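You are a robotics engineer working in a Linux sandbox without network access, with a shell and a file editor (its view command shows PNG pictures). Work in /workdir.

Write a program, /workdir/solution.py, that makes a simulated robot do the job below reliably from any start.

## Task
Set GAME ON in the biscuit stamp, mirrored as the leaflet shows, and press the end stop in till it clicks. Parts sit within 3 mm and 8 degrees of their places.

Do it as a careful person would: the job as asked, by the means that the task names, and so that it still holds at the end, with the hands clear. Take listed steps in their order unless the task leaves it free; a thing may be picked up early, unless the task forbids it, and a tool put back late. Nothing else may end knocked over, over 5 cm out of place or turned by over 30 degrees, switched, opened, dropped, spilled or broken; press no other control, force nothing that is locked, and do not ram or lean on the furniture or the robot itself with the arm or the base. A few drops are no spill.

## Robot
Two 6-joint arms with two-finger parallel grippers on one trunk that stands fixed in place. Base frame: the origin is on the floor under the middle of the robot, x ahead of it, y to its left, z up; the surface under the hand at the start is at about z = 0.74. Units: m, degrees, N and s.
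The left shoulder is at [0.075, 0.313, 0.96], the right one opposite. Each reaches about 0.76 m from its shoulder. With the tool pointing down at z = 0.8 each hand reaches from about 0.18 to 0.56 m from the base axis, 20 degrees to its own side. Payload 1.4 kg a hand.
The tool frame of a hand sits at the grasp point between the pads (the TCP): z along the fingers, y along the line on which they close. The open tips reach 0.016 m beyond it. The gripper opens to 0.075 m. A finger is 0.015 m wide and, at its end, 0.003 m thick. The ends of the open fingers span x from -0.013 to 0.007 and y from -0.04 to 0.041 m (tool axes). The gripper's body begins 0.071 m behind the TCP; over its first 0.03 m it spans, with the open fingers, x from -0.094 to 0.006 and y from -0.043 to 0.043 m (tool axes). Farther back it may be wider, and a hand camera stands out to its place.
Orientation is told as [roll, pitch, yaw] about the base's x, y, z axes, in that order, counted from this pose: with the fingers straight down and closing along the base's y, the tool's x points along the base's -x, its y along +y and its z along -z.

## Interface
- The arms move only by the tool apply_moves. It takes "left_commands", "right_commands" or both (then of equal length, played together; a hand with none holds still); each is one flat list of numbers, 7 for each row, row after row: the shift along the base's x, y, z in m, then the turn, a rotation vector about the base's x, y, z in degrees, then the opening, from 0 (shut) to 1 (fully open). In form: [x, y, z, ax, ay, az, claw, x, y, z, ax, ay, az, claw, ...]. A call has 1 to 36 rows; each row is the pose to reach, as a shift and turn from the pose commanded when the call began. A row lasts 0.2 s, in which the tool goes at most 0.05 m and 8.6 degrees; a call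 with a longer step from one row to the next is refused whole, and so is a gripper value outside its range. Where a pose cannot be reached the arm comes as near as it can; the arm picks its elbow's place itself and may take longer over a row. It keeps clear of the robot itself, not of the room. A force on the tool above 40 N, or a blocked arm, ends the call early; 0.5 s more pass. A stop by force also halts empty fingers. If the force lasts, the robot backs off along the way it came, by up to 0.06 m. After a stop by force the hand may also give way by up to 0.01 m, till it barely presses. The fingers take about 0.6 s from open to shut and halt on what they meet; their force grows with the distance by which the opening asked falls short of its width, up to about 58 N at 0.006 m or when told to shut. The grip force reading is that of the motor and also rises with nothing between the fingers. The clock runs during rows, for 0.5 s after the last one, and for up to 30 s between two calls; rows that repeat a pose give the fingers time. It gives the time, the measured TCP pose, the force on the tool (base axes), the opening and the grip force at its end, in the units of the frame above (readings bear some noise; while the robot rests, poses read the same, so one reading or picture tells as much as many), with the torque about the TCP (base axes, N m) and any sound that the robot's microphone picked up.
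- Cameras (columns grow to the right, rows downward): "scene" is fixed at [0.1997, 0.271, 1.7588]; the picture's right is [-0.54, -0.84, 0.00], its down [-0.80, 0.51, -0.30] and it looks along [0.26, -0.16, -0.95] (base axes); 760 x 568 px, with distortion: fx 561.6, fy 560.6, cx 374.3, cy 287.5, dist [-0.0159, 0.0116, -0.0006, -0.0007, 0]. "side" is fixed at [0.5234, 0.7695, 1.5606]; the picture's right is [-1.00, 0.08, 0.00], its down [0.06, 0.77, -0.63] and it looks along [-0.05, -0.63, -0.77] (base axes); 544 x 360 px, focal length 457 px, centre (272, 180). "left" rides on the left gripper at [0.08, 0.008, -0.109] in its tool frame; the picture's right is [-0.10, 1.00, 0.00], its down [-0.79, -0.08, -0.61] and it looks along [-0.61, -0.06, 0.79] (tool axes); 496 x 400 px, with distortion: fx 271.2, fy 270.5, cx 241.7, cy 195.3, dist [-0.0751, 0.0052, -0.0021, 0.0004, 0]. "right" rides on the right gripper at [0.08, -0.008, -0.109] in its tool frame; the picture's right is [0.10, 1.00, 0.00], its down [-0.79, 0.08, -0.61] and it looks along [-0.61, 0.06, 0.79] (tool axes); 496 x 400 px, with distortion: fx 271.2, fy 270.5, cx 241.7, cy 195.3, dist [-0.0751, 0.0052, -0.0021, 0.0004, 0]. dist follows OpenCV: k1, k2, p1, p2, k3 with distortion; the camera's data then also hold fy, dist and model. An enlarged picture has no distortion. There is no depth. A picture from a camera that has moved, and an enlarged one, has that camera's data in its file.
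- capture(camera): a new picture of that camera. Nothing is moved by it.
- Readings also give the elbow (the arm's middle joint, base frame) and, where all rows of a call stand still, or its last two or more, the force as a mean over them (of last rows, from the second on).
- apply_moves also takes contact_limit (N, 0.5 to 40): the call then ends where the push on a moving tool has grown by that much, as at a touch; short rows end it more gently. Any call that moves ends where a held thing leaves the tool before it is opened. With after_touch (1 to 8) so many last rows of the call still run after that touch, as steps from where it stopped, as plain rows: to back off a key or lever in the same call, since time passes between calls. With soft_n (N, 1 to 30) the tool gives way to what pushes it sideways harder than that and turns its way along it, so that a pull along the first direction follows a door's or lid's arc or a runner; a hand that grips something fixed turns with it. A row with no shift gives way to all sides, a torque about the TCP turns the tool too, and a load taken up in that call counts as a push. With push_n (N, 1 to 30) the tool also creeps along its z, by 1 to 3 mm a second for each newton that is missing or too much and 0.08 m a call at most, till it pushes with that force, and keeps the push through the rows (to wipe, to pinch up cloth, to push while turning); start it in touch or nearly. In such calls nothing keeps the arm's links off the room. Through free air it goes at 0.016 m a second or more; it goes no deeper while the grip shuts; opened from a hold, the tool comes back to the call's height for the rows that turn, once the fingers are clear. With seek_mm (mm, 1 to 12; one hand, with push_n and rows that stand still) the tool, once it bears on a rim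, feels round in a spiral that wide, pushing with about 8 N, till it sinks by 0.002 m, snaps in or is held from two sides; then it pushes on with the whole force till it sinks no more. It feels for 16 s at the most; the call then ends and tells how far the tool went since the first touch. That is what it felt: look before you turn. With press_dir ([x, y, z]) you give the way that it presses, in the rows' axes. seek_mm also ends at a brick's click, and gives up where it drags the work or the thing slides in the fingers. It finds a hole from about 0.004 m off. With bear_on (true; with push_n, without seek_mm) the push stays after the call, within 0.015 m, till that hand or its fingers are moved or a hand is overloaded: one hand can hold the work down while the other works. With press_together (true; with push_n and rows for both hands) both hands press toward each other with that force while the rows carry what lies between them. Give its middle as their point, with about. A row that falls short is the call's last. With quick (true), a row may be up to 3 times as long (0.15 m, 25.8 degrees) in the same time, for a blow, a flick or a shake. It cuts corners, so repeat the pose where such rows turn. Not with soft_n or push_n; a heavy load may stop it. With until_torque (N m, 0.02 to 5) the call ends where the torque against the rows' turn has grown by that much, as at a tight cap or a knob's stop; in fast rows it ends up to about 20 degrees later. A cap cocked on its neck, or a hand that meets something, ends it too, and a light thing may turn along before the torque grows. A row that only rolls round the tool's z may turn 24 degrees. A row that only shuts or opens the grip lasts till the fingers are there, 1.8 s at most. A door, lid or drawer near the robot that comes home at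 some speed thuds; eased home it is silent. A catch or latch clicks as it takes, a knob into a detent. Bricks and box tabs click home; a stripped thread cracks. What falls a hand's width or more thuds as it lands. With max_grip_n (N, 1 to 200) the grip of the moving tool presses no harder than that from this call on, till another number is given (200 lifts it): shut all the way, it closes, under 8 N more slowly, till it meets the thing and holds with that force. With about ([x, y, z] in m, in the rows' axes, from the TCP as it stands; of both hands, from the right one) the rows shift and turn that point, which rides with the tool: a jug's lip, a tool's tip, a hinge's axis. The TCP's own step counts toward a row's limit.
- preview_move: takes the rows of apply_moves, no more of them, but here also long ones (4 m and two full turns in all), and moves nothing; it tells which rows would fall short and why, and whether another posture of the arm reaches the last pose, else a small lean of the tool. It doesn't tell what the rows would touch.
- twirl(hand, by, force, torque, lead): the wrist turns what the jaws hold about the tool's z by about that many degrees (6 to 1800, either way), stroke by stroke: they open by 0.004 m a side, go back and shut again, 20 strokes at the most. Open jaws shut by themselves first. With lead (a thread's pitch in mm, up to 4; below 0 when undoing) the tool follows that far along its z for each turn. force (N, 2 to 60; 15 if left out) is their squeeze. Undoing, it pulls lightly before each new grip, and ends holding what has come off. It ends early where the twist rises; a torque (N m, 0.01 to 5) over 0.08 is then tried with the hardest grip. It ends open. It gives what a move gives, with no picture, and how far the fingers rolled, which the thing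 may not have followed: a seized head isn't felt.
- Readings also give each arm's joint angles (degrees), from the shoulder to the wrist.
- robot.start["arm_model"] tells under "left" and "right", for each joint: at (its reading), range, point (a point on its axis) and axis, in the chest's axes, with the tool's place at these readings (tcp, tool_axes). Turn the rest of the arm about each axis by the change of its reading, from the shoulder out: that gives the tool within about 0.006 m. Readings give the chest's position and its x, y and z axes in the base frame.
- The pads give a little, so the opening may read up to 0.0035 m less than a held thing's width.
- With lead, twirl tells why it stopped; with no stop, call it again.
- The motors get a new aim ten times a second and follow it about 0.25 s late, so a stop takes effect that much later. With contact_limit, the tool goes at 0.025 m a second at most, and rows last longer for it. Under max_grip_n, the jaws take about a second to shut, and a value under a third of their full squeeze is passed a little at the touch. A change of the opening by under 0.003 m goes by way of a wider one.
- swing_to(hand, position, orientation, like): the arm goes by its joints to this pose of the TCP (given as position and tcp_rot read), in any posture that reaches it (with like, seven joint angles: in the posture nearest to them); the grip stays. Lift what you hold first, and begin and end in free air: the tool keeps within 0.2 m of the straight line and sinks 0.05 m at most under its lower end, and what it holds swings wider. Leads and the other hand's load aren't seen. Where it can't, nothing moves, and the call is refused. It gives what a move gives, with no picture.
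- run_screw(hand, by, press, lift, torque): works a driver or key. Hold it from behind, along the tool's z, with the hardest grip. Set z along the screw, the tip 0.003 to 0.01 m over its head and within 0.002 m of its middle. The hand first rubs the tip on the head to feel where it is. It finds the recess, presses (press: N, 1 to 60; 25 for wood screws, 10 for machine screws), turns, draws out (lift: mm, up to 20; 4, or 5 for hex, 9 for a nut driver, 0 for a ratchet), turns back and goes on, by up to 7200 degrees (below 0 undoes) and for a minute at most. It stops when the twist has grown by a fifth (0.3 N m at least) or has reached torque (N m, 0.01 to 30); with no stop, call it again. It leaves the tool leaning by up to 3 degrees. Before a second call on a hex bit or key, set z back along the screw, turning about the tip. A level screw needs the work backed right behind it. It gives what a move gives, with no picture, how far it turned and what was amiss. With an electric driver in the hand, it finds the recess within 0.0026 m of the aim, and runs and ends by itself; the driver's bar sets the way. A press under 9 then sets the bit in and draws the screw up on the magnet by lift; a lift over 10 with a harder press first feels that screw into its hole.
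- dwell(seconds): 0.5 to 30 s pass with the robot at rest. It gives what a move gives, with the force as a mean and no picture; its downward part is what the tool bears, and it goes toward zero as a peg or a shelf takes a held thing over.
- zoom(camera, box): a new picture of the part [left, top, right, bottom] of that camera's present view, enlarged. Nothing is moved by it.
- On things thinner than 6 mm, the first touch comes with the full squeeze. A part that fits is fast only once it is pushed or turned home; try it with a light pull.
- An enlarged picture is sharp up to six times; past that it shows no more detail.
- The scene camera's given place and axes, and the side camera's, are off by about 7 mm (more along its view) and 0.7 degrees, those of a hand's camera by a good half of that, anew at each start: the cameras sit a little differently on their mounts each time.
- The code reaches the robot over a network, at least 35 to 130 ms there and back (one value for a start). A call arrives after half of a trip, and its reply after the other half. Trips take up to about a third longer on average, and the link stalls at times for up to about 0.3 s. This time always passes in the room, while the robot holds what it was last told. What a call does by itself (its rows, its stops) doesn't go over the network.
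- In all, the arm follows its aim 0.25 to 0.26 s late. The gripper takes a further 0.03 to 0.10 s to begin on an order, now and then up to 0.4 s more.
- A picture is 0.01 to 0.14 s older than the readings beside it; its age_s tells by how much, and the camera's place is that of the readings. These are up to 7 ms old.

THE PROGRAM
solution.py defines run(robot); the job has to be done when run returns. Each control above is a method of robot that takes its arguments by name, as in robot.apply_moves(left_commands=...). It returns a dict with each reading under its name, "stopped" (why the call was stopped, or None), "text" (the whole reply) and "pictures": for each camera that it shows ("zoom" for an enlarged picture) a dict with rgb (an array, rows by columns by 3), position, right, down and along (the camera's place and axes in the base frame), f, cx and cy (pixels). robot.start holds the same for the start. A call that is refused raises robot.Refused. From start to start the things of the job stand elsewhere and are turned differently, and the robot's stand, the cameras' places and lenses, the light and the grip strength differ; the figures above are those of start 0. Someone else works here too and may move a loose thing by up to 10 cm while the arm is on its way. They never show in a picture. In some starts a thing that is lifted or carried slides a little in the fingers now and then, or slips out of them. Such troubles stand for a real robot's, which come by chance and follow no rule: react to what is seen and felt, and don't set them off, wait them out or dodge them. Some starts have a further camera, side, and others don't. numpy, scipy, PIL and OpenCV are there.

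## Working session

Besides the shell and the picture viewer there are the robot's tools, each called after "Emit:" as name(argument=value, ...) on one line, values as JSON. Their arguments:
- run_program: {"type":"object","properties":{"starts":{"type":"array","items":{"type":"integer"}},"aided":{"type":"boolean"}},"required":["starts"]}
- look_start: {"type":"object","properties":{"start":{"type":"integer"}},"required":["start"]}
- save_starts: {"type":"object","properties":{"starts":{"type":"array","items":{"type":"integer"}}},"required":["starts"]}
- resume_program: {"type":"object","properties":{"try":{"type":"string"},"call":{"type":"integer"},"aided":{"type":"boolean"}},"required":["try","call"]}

Start 0 reads:
t: 0.0
left_position: [0.235, 0.4906, 1.0227]
left_tcp_rot: [1.2, -0.3, 0.4]
left_contact_force: [0.1, 0.5, -0.1]
left_wrist_torque: [-0.03, 0.0, 0.01]
left_finger_gap: 0.0747
left_finger_force: 0.0
left_joint angles: [-40.6, 3.7, 0.0, 91.0, 84.2, 90.7, -40.2]
left_elbow: [0.089, 0.3242, 1.2227]
right_position: [0.316, -0.1066, 0.9605]
right_tcp_rot: [0.0, -0.5, 0.7]
right_contact_force: [-0.3, -0.1, 0.3]
right_wrist_torque: [0.02, 0.0, 0.03]
right_finger_gap: 0.0748
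right_finger_force: 0.1
right_joint angles: [33.0, 18.4, 0.0, 87.4, 73.7, 90.2, 32.3]
right_elbow: [0.1509, -0.2462, 1.2104]
chest position: [0.0001, 0.0002, 0.96]
chest axes: [[1.0, 0.0004, 0.0], [-0.0004, 1.0, 0.0], [0.0, 0.0, 1.0]]
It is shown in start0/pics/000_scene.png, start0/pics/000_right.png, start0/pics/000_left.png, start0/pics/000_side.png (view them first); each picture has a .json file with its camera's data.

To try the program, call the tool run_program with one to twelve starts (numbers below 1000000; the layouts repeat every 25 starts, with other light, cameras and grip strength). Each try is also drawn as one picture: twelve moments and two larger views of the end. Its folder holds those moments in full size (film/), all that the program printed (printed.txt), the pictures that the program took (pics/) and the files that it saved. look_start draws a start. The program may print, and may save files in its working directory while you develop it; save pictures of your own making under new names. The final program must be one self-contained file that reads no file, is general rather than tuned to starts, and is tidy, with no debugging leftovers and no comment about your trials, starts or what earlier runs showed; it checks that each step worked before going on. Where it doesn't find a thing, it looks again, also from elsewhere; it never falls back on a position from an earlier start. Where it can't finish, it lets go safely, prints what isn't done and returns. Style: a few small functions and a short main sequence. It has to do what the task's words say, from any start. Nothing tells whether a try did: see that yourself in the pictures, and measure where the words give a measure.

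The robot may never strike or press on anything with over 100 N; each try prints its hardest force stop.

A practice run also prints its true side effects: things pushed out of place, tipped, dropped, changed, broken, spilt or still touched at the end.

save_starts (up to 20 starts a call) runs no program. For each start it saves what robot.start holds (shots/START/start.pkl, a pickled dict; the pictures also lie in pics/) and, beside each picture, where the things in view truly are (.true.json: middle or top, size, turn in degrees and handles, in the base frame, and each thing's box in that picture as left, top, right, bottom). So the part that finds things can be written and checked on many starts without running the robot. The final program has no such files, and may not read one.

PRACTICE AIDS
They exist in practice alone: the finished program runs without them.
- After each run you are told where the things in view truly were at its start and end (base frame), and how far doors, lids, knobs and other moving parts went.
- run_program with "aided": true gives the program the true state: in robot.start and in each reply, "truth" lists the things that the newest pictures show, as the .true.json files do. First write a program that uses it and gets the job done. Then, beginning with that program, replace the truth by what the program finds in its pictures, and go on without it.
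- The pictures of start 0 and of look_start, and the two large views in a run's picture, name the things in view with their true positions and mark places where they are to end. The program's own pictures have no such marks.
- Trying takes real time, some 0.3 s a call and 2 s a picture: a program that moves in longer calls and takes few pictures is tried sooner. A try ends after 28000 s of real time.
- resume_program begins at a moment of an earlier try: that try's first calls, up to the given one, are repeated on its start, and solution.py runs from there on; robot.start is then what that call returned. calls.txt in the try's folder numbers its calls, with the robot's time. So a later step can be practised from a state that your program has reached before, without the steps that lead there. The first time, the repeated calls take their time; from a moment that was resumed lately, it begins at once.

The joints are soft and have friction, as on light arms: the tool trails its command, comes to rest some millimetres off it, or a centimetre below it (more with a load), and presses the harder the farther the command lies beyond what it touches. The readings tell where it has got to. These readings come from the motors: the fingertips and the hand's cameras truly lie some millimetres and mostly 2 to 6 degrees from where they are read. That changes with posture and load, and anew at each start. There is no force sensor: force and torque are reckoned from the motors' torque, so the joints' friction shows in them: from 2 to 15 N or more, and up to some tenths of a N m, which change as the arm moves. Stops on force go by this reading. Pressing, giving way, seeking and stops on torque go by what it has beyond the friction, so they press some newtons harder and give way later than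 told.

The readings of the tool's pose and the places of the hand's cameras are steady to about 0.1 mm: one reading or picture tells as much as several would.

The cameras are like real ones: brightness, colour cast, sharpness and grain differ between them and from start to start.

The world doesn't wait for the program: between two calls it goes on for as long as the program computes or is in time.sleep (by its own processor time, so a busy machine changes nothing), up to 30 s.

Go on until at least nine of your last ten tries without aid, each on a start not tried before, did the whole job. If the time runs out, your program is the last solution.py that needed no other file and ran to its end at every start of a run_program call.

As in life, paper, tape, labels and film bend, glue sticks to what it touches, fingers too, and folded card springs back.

```bash
cd /workdir; ls -laR . | head -50; cat start0/pics/*.json; nproc; free -g; python3 -c "import cv2, numpy, scipy; print(cv2.__version__, numpy.__version__, scipy.__version__)"
```

```text
.:
total 16
drwxr-xr-x  4 agent agent 4096 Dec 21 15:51 .
drwxr-xr-x 22 root  root  4096 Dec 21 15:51 ..
drwxr-xr-x  2 agent agent 4096 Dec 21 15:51 pics
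drwxr-xr-x  3 agent agent 4096 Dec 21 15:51 start0

./pics:
total 8
drwxr-xr-x 2 agent agent 4096 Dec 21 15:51 .
drwxr-xr-x 4 agent agent 4096 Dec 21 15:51 ..

./start0:
total 12
drwxr-xr-x 3 agent agent 4096 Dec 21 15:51 .
drwxr-xr-x 4 agent agent 4096 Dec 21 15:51 ..
drwxr-xr-x 2 agent agent 4096 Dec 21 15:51 pics

./start0/pics:
total 1244
drwxr-xr-x 2 agent agent   4096 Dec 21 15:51 .
drwxr-xr-x 3 agent agent   4096 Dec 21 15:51 ..
-rw-r--r-- 1 agent agent    277 Jan  1  1970 000_left.json
-rw-r--r-- 1 agent agent 223146 Jan  1  1970 000_left.png
-rw-r--r-- 1 agent agent    277 Jan  1  1970 000_right.json
-rw-r--r-- 1 agent agent 234819 Jan  1  1970 000_right.png
-rw-r--r-- 1 agent agent    275 Jan  1  1970 000_scene.json
-rw-r--r-- 1 agent agent 509849 Jan  1  1970 000_scene.png
-rw-r--r-- 1 agent agent    197 Jan  1  1970 000_side.json
-rw-r--r-- 1 agent agent 272202 Jan  1  1970 000_side.png
{"position": [0.1546, 0.4952, 1.1308], "right": [0.091, 0.9956, 0.0208], "down": [0.7843, -0.0845, 0.6147], "along": [0.6137, -0.0396, -0.7886], "f": 271.2, "cx": 241.7, "cy": 195.3, "fy": 270.5, "dist": [-0.0751, 0.0052, -0.0021, 0.0004, 0], "model": "radial", "age_s": 0.053}{"position": [0.2352, -0.1152, 1.0695], "right": [-0.1093, 0.994, -0.0018], "down": [0.7813, 0.0871, 0.618], "along": [0.6145, 0.0661, -0.7862], "f": 271.2, "cx": 241.7, "cy": 195.3, "fy": 270.5, "dist": [-0.0751, 0.0052, -0.0021, 0.0004, 0], "model": "radial", "age_s": 0.029}{"position": [0.1997, 0.271, 1.7588], "right": [-0.538, -0.843, 0.0], "down": [-0.8035, 0.5127, -0.3025], "along": [0.255, -0.1627, -0.9531], "f": 561.6, "cx": 374.3, "cy": 287.5, "fy": 560.6, "dist": [-0.0159, 0.0116, -0.0006, -0.0007, 0], "model": "radial", "age_s": 0.027}{"position": [0.5234, 0.7695, 1.5606], "right": [-0.9966, 0.0818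, 0.0], "down": [0.0633, 0.771, -0.6337], "along": [-0.0519, -0.6316, -0.7736], "f": 457.3, "cx": 272.0, "cy": 180.0, "age_s": 0.037}2
               total        used        free      shared  buff/cache   available
Mem:               3           0           3           0           0           3
Swap:              0           0           0
4.12.0 2.3.5 1.16.1
```

View /workdir/start0/pics/000_scene.png

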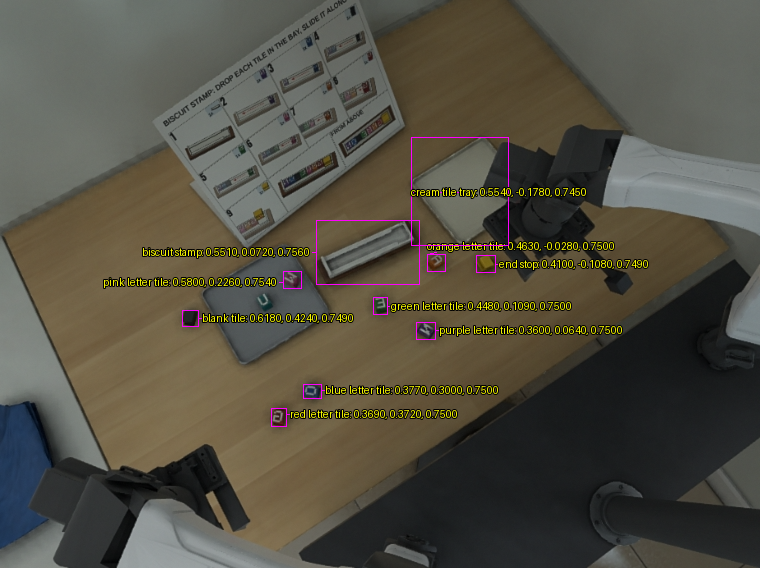

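View /workdir/start0/pics/000_right.png

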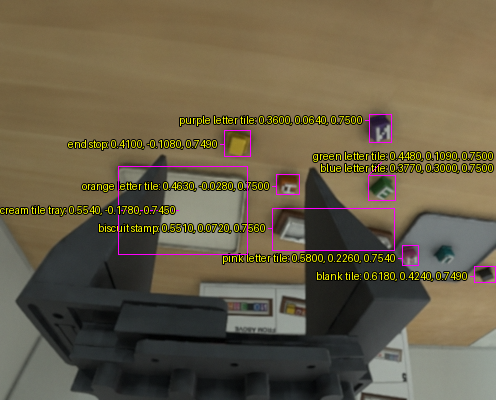

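View /workdir/start0/pics/000_left.png

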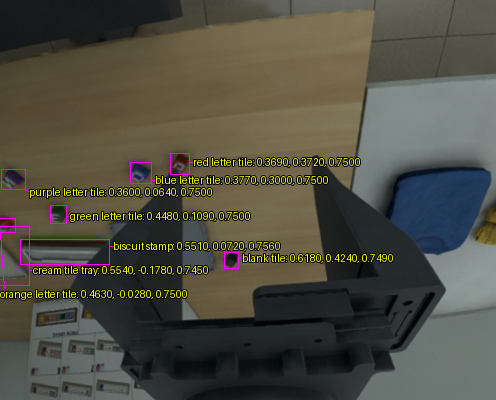

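View /workdir/start0/pics/000_side.png

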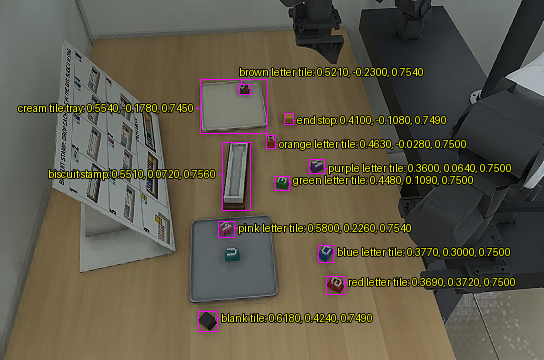

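Emit:
save_starts(starts=[0,1,2,3,4,5,6,7,8,9,10,11])

```text
shots/0: start.pkl, pics/000_scene.true.json, pics/000_right.true.json, pics/000_left.true.json, pics/000_side.true.json
shots/1: start.pkl, pics/000_scene.true.json, pics/000_right.true.json, pics/000_left.true.json, pics/000_side.true.json
shots/2: start.pkl, pics/000_scene.true.json, pics/000_right.true.json, pics/000_left.true.json, pics/000_side.true.json
shots/3: start.pkl, pics/000_scene.true.json, pics/000_right.true.json, pics/000_left.true.json, pics/000_side.true.json
shots/4: start.pkl, pics/000_scene.true.json, pics/000_right.true.json, pics/000_left.true.json, pics/000_side.true.json
shots/5: start.pkl, pics/000_scene.true.json, pics/000_right.true.json, pics/000_left.true.json, pics/000_side.true.json
shots/6: start.pkl, pics/000_scene.true.json, pics/000_right.true.json, pics/000_left.true.json, pics/000_side.true.json
shots/7: start.pkl, pics/000_scene.true.json, pics/000_right.true.json, pics/000_left.true.json, pics/000_side.true.json
shots/8: start.pkl, pics/000_scene.true.json, pics/000_right.true.json, pics/000_left.true.json, pics/000_side.true.json
shots/9: start.pkl, pics/000_scene.true.json, pics/000_right.true.json, pics/000_left.true.json, pics/000_side.true.json
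shots/10: start.pkl, pics/000_scene.true.json, pics/000_right.true.json, pics/000_left.true.json, pics/000_side.true.json
shots/11: start.pkl, pics/000_scene.true.json, pics/000_right.true.json, pics/000_left.true.json, pics/000_side.true.json
```

```bash
cd /workdir; cat > solution.py <<'EOF'
import pickle
def run(robot):
    print({k:v for k,v in robot.start.items() if k!='pictures'})
    for box in ([150,0,410,250],[160,100,300,250],[250,20,410,180],[260,100,410,210],[305,205,430,300],[240,370,340,440],[360,240,510,350],[170,260,320,340]):
        r=robot.zoom(camera='scene',box=box)
        print(r['text'])
        print({k:(v if k!='rgb' else v.shape) for k,v in r['pictures']['zoom'].items()})
    for box in ([200,130,300,220],[260,100,360,200],[190,210,350,340],[40,40,190,280]):
        r=robot.zoom(camera='side',box=box)
        print({k:(v if k!='rgb' else v.shape) for k,v in r['pictures']['zoom'].items()})
    for box in ([190,260,420,400],[260,100,420,260]):
        r=robot.zoom(camera='right',box=box)
        print({k:(v if k!='rgb' else v.shape) for k,v in r['pictures']['zoom'].items()})
EOF
```

```text
(no output)
```

Emit:
run_program(starts=[0], aided=true)

```text
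start 0: the program ran to its end; ended at 1 s after 14 calls; force stops 0; side effects: none; picture: runs/002_start0/film.png
truly, at the start (base frame, m): biscuit stamp middle [0.551, 0.072, 0.756], turned -96.0 degrees; purple letter tile middle [0.36, 0.064, 0.75], turned -64.0 degrees; blue letter tile middle [0.377, 0.3, 0.75], turned -41.0 degrees; blank tile middle [0.618, 0.424, 0.749], turned 49.0 degrees; green letter tile middle [0.448, 0.109, 0.75], turned -111.0 degrees; pink letter tile middle [0.58, 0.226, 0.754], turned 119.0 degrees; orange letter tile middle [0.463, -0.028, 0.75], turned -179.0 degrees; red letter tile middle [0.369, 0.372, 0.75], turned -130.0 degrees; end stop middle [0.41, -0.108, 0.749], turned 172.0 degrees; brown letter tile middle [0.521, -0.23, 0.754], turned -96.0 degrees; cream tile tray middle [0.554, -0.178, 0.745], turned -88.0 degrees
truly, at the end (base frame, m): biscuit stamp middle [0.551, 0.072, 0.756], turned -96.0 degrees; purple letter tile middle [0.36, 0.064, 0.75], turned -64.0 degrees; blue letter tile middle [0.377, 0.3, 0.75], turned -41.0 degrees; blank tile middle [0.618, 0.424, 0.749], turned 49.0 degrees; green letter tile middle [0.448, 0.109, 0.75], turned -111.0 degrees; pink letter tile middle [0.58, 0.226, 0.754], turned 119.0 degrees; orange letter tile middle [0.463, -0.028, 0.75], turned -179.0 degrees; red letter tile middle [0.369, 0.372, 0.75], turned -130.0 degrees; end stop middle [0.41, -0.108, 0.749], turned 172.0 degrees; brown letter tile middle [0.521, -0.23, 0.754], turned -96.0 degrees; cream tile tray middle [0.554, -0.178, 0.745], turned -88.0 degrees
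': 420.2, 'cy': 493.6, 'age_s': 0.043, 'rgb': (568, 760, 3)}
7.58 times; it has an f, cx and cy of its own
{'position': array([0.1997, 0.271 , 1.7588]), 'right': array([-0.538, -0.843,  0.   ]), 'down': array([-0.8035,  0.5127, -0.3025]), 'along': array([ 0.255 , -0.1627, -0.9531]), 'f': 4256.9, 'cx': 1019.7, 'cy': -609.5, 'age_s': 0.026, 'rgb': (568, 760, 3)}
5.06 times; it has an f, cx and cy of its own
{'position': array([0.1997, 0.271 , 1.7588]), 'right': array([-0.538, -0.843,  0.   ]), 'down': array([-0.8035,  0.5127, -0.3025]), 'along': array([ 0.255 , -0.1627, -0.9531]), 'f': 2840.3, 'cx': 72.4, 'cy': 245.9, 'age_s': 0.053, 'rgb': (568, 760, 3)}
5.06 times; it has an f, cx and cy of its own
{'position': array([0.1997, 0.271 , 1.7588]), 'right': array([-0.538, -0.843,  0.   ]), 'down': array([-0.8035,  0.5127, -0.3025]), 'along': array([ 0.255 , -0.1627, -0.9531]), 'f': 2840.3, 'cx': 1034.5, 'cy': 220.3, 'age_s': 0.036, 'rgb': (568, 760, 3)}
{'position': array([0.5234, 0.7695, 1.5606]), 'right': array([-0.9966,  0.0818,  0.    ]), 'down': array([ 0.0633,  0.771 , -0.6337]), 'along': array([-0.0519, -0.6316, -0.7736]), 'f': 1829.2, 'cx': 360.0, 'cy': 200.0, 'age_s': 0.049, 'rgb': (360, 544, 3)}
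{'position': array([0.5234, 0.7695, 1.5606]), 'right': array([-0.9966,  0.0818,  0.    ]), 'down': array([ 0.0633,  0.771 , -0.6337]), 'along': array([-0.0519, -0.6316, -0.7736]), 'f': 1646.3, 'cx': 135.2, 'cy': 288.0, 'age_s': 0.056, 'rgb': (360, 544, 3)}
{'position': array([0.5234, 0.7695, 1.5606]), 'right': array([-0.9966,  0.0818,  0.    ]), 'down': array([ 0.0633,  0.771 , -0.6337]), 'along': array([-0.0519, -0.6316, -0.7736]), 'f': 1266.4, 'cx': 277.5, 'cy': -83.1, 'age_s': 0.039, 'rgb': (360, 544, 3)}
{'position': array([0.5234, 0.7695, 1.5606]), 'right': array([-0.9966,  0.0818,  0.    ]), 'down': array([ 0.0633,  0.771 , -0.6337]), 'along': array([-0.0519, -0.6316, -0.7736]), 'f': 686.0, 'cx': 408.0, 'cy': 210.0, 'age_s': 0.056, 'rgb': (360, 544, 3)}
{'position': array([ 0.2351, -0.1153,  1.0695]), 'right': array([-0.1094,  0.994 , -0.0018]), 'down': array([0.7811, 0.0871, 0.6182]), 'along': array([ 0.6147,  0.0662, -0.786 ]), 'f': 538.9, 'cx': 108.5, 'cy': -79.8, 'age_s': 0.031, 'rgb': (394, 496, 3)}
{'position': array([ 0.2351, -0.1153,  1.0695]), 'right': array([-0.1094,  0.994 , -0.0018]), 'down': array([0.7811, 0.0871, 0.6182]), 'along': array([ 0.6147,  0.0662, -0.786 ]), 'f': 639.6, 'cx': 7.1, 'cy': 234.2, 'age_s': 0.048, 'rgb': (394, 496, 3)}
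```

```bash
cd /workdir; ls -R runs/002_start0 shots/0; cat runs/002_start0/printed.txt | head -c 7000; echo; cat shots/0/pics/000_scene.true.json
```

```text
runs/002_start0:
calls.txt
film
film.png
pics
printed.txt
solution.py

runs/002_start0/film:
00_0s.png
01_0s.png
02_0s.png
03_0s.png
04_0s.png
05_0s.png
06_1s.png
07_1s.png
08_1s.png
09_1s.png
10_1s.png
11_1s.png

runs/002_start0/pics:
000_left.json
000_left.png
000_right.json
000_right.png
000_scene.json
000_scene.png
000_side.json
000_side.png
001_zoom.json
001_zoom.png
002_zoom.json
002_zoom.png
003_zoom.json
003_zoom.png
004_zoom.json
004_zoom.png
005_zoom.json
005_zoom.png
006_zoom.json
006_zoom.png
007_zoom.json
007_zoom.png
008_zoom.json
008_zoom.png
009_zoom.json
009_zoom.png
010_zoom.json
010_zoom.png
011_zoom.json
011_zoom.png
012_zoom.json
012_zoom.png
013_zoom.json
013_zoom.png
014_zoom.json
014_zoom.png

shots/0:
pics
start.pkl

shots/0/pics:
000_left.json
000_left.png
000_left.true.json
000_right.json
000_right.png
000_right.true.json
000_scene.json
000_scene.png
000_scene.true.json
000_side.json
000_side.png
000_side.true.json
{'stopped': None, 'text': 't: 0.0\nleft_position: [0.235, 0.4906, 1.0227]\nleft_tcp_rot: [1.2, -0.3, 0.4]\nleft_contact_force: [0.1, 0.5, -0.1]\nleft_wrist_torque: [-0.03, 0.0, 0.01]\nleft_finger_gap: 0.0747\nleft_finger_force: 0.0\nleft_joint angles: [-40.6, 3.7, 0.0, 91.0, 84.2, 90.7, -40.2]\nleft_elbow: [0.089, 0.3242, 1.2227]\nright_position: [0.316, -0.1066, 0.9605]\nright_tcp_rot: [0.0, -0.5, 0.7]\nright_contact_force: [-0.3, -0.1, 0.3]\nright_wrist_torque: [0.02, 0.0, 0.03]\nright_finger_gap: 0.0748\nright_finger_force: 0.1\nright_joint angles: [33.0, 18.4, 0.0, 87.4, 73.7, 90.2, 32.3]\nright_elbow: [0.1509, -0.2462, 1.2104]\nchest position: [0.0001, 0.0002, 0.96]\nchest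 axes: [[1.0, 0.0004, 0.0], [-0.0004, 1.0, 0.0], [0.0, 0.0, 1.0]]', 't': 0.0, 'left_position': [0.235, 0.4906, 1.0227], 'left_tcp_rot': [1.2, -0.3, 0.4], 'left_contact_force': [0.1, 0.5, -0.1], 'left_wrist_torque': [-0.03, 0.0, 0.01], 'left_finger_gap': 0.0747, 'left_finger_force': 0.0, 'left_joint angles': [-40.6, 3.7, 0.0, 91.0, 84.2, 90.7, -40.2], 'left_elbow': [0.089, 0.3242, 1.2227], 'right_position': [0.316, -0.1066, 0.9605], 'right_tcp_rot': [0.0, -0.5, 0.7], 'right_contact_force': [-0.3, -0.1, 0.3], 'right_wrist_torque': [0.02, 0.0, 0.03], 'right_finger_gap': 0.0748, 'right_finger_force': 0.1, 'right_joint angles': [33.0, 18.4, 0.0, 87.4, 73.7, 90.2, 32.3], 'right_elbow': [0.1509, -0.2462, 1.2104], 'chest position': [0.0001, 0.0002, 0.96], 'chest axes': [[1.0, 0.0004, 0.0], [-0.0004, 1.0, 0.0], [0.0, 0.0, 1.0]], 'truth': [{'name': 'biscuit stamp', 'centre': [0.551, 0.072, 0.756], 'size': [0.2, 0.052, 0.032], 'yaw': -96.0, 'tilt': 0, 'foot_top_z': [0.74, 0.772]}, {'name': 'purple letter tile', 'centre': [0.36, 0.064, 0.75], 'size': [0.02, 0.03, 0.021], 'yaw': -64.0, 'tilt': 0, 'foot_top_z': [0.74, 0.761]}, {'name': 'blue letter tile', 'centre': [0.377, 0.3, 0.75], 'size': [0.02, 0.03, 0.021], 'yaw': -41.0, 'tilt': 0, 'foot_top_z': [0.74, 0.761]}, {'name': 'blank tile', 'centre': [0.618, 0.424, 0.749], 'size': [0.02, 0.03, 0.018], 'yaw': 49.0, 'tilt': 0, 'foot_top_z': [0.74, 0.758]}, {'name': 'green letter tile', 'centre': [0.448, 0.109, 0.75], 'size': [0.02, 0.03, 0.021], 'yaw': -111.0, 'tilt': 0, 'foot_top_z': [0.74, 0.761]}, {'name': 'pink letter tile', 'centre': [0.58, 0.226, 0.754], 'size': [0.02, 0.03, 0.021], 'yaw': 119.0, 'tilt': 0, 'foot_top_z': [0.744, 0.765]}, {'name': 'orange letter tile', 'centre': [0.463, -0.028, 0.75], 'size': [0.02, 0.03, 0.021], 'yaw':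 -179.0, 'tilt': 0, 'foot_top_z': [0.74, 0.761]}, {'name': 'red letter tile', 'centre': [0.369, 0.372, 0.75], 'size': [0.02, 0.03, 0.021], 'yaw': -130.0, 'tilt': 0, 'foot_top_z': [0.74, 0.761]}, {'name': 'end stop', 'centre': [0.41, -0.108, 0.749], 'size': [0.024, 0.03, 0.018], 'yaw': 172.0, 'tilt': 0, 'foot_top_z': [0.74, 0.758]}, {'name': 'brown letter tile', 'centre': [0.521, -0.23, 0.754], 'size': [0.02, 0.03, 0.021], 'yaw': -96.0, 'tilt': 0, 'foot_top_z': [0.744, 0.765]}, {'name': 'cream tile tray', 'centre': [0.554, -0.178, 0.745], 'size': [0.19, 0.17, 0.01], 'yaw': -88.0, 'tilt': 0, 'foot_top_z': [0.74, 0.75]}], 'arm_model': {'left': {'at': [-40.59, 3.72, 0.0, 91.02, 84.2, 90.71, -40.24], 'range': [[-148.0, 173.0], [-88.0, 118.0], [0.0, 0.0], [2.0, 175.0], [-88.0, 88.0], [2.0, 178.0], [-118.0, 118.0]], 'point': [[0.06, 0.3, -0.0409], [0.0752, 0.313, 0.0], [0.0752, 0.313, 0.0], [0.0882, 0.3241, 0.2634], [0.2774, 0.4862, 0.303], [0.3084, 0.5128, 0.2297], [0.2786, 0.4879, 0.1937]], 'axis': [[0.0, 0.0, -1.0], [-0.6506, 0.7594, 0.0], [0.0, 0.0, 0.0], [-0.6506, 0.7594, 0.0], [-0.6506, 0.7594, 0.0], [0.7593, 0.6505, 0.0184], [-0.0059, -0.0214, 0.9998]], 'slides': [False, False, False, False, False, False, False], 'tcp': [0.2354, 0.4904, 0.0625], 'tool_axes': [[-1.0, -0.0062, -0.0061], [-0.0063, 0.9998, 0.0214], [0.0059, 0.0214, -0.9998]]}, 'right': {'at': [32.98, 18.45, 0.0, 87.42, 73.74, 90.24, 32.31], 'range': [[-148.0, 173.0], [-88.0, 118.0], [0.0, 0.0], [2.0, 175.0], [-88.0, 88.0], [2.0, 178.0], [-118.0, 118.0]], 'point': [[0.06, -0.3, -0.0409], [0.0768, -0.2891, 0.0], [0.0768, -0.2891, 0.0], [0.1468, -0.2436, 0.2504], [0.3583, -0.1064, 0.2412], [0.3918, -0.0846, 0.1674], [0.359, -0.1061, 0.1319]], 'axis': [[0.0, 0.0, 1.0], [-0.5444, 0.8388, 0.0], [0.0, 0.0, 0.0], [-0.5444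, 0.8388, 0.0], [-0.5444, 0.8388, 0.0], [-0.8388, -0.5444, -0.0068], [0.008, 0.0001, -1.0]], 'slides': [False, False, False, False, False, False, False], 'tcp': [0.3161, -0.1066, 0.0005], 'tool_axes': [[-0.9999, -0.0117, -0.008], [-0.0117, 0.9999, 0.0001], [0.008, 0.0001, -1.0]]}}}
2.26 times; it has an f, cx and cy of its own
{'position': array([0.1997, 0.271 , 1.7588]), 'right': array([-0.538, -0.843,  0.   ]), 'down': array([-0.8035,  0.5127, -0.3025]), 'along': array([ 0.255 , -0.1627, -0.9531]), 'f': 1270.0, 'cx': 593.6, 'cy': 653.2, 'age_s': 0.027, 'rgb': (568, 760, 3)}
3.77 times; it has an f, cx and cy of its own
{'position': array([0.1997, 0.271 , 1.7588]), 'right': array([-0.538, -0.843,  0.   ]), 'down': array([-0.8035,  0.5127, -0.3025]), 'along': array([ 0.255 , -0.1627, -0.9531]), 'f': 2119.5, 'cx': 925.3, 'cy': 710.1, 'age_s': 0.03, 'rgb': (568, 760, 3)}
3.53 times; it has an f, cx and cy of its own
{'position': array([0.1997, 0.271 , 1.7588]), 'right': array([-0.538, -0.843,  0.   ]), 'down': array([-0.8035,  0.5127, -0.3025]), 'along': array([ 0.255 , -0.1627, -0.9531]), 'f': 1983.9, 'cx': 536.4, 'cy': 948.7, 'age_s': 0.033, 'rgb': (568, 760, 3)}
5.06 times; it has an f, cx and cy of its own
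{'position': array([0.1997, 0.271 , 1.7588]), 'right': array([-0.538, -0.843,  0.   ]), 'down': array([-0.8035,  0.5127, -0.3025]), 'along': array([ 0.255 , -0.1627, -0.9531]), 'f': 2841.8, 'cx': 579.0, 'cy': 956.4, 'age_s': 0.05, 'rgb': (568, 760, 3)}
5.97 times; it has an f, cx and cy of its own
{'position': array([0.1997, 0.271 , 1.7588]), 'right': array([-0.538, -0.843,  0.   ]), 'down': array([-0.8035,  0.5127, -0.3025]), 'along': array([ 0.255 , -0.1627, -0.9531]), 'f': 3351.7, 'cx': 420.2, 'cy': 493.6, 'age_s': 0.043, 'rgb': (568, 760, 3)}
7.58 times; it has an f, cx and cy of its own
{'position': array([0.1997, 0.271 , 1.7588]), 'right': array([-0.538, -0.843,  0.   ]), 'down': array([-0.8035,  0.5127, -0.3025]), 'along': array([ 0.255 , -0.1627, -0.9531]), 'f': 4256.9, 'cx': 1019.7, 'cy': -609.5, 'age_s': 0.026, 'rgb': (568, 760, 3)}
5.06 times; it has an f, cx and cy of its own
{'position': array([0.1997, 0.271 , 1.7588]), 'right': array([-0.538, -0.843,  0.   ]), 'down': array([-0.8035,  0.5127, -0.3025]), 'along': array([ 0.255 , -0.1627, -0.9531]), 'f': 2840.3, 'cx': 72.4, 'cy': 245.9, 'age_s': 0.053, 'rgb': (568, 760, 3)}
5.06 times; it has an f, cx and cy of its own
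{'position': array([0.1997, 0.271 , 1.7588]), 'right': array([-0.538, -0.843,  0.   ]), 'down': array([-0.8035,  0.5127, -0.3025]), 'along': array([ 0.255 , -0.1627, -0.9531]), 'f': 2840.3, 'cx': 1034.5, 'cy': 220.3, 'age_s': 0.036, 'rgb': (568, 760, 3)}
{'position': array(
{"time_s": 0.0, "things": [{"name": "biscuit stamp", "centre": [0.551, 0.072, 0.756], "size": [0.2, 0.052, 0.032], "yaw": -96.0, "tilt": 0, "foot_top_z": [0.74, 0.772], "box": [316, 220, 419, 284]}, {"name": "purple letter tile", "centre": [0.36, 0.064, 0.75], "size": [0.02, 0.03, 0.021], "yaw": -64.0, "tilt": 0, "foot_top_z": [0.74, 0.761], "box": [416, 322, 435, 339]}, {"name": "blue letter tile", "centre": [0.377, 0.3, 0.75], "size": [0.02, 0.03, 0.021], "yaw": -41.0, "tilt": 0, "foot_top_z": [0.74, 0.761], "box": [303, 384, 321, 398]}, {"name": "blank tile", "centre": [0.618, 0.424, 0.749], "size": [0.02, 0.03, 0.018], "yaw": 49.0, "tilt": 0, "foot_top_z": [0.74, 0.758], "box": [182, 310, 198, 326]}, {"name": "green letter tile", "centre": [0.448, 0.109, 0.75], "size": [0.02, 0.03, 0.021], "yaw": -111.0, "tilt": 0, "foot_top_z": [0.74, 0.761], "box": [373, 297, 387, 314]}, {"name": "pink letter tile", "centre": [0.58, 0.226, 0.754], "size": [0.02, 0.03, 0.021], "yaw": 119.0, "tilt": 0, "foot_top_z": [0.744, 0.765], "box": [283, 271, 301, 288]}, {"name": "orange letter tile", "centre": [0.463, -0.028, 0.75], "size": [0.02, 0.03, 0.021], "yaw": -179.0, "tilt": 0, "foot_top_z": [0.74, 0.761], "box": [427, 254, 445, 271]}, {"name": "red letter tile", "centre": [0.369, 0.372, 0.75], "size": [0.02, 0.03, 0.021], "yaw": -130.0, "tilt": 0, "foot_top_z": [0.74, 0.761], "box": [271, 408, 286, 426]}, {"name": "end stop", "centre": [0.41, -0.108, 0.749], "size": [0.024, 0.03, 0.018], "yaw": 172.0, "tilt": 0,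 "foot_top_z": [0.74, 0.758], "box": [476, 255, 495, 272]}, {"name": "brown letter tile", "centre": [0.521, -0.23, 0.754], "size": [0.02, 0.03, 0.021], "yaw": -96.0, "tilt": 0, "foot_top_z": [0.744, 0.765]}, {"name": "cream tile tray", "centre": [0.554, -0.178, 0.745], "size": [0.19, 0.17, 0.01], "yaw": -88.0, "tilt": 0, "foot_top_z": [0.74, 0.75], "box": [411, 137, 508, 245]}]}
```

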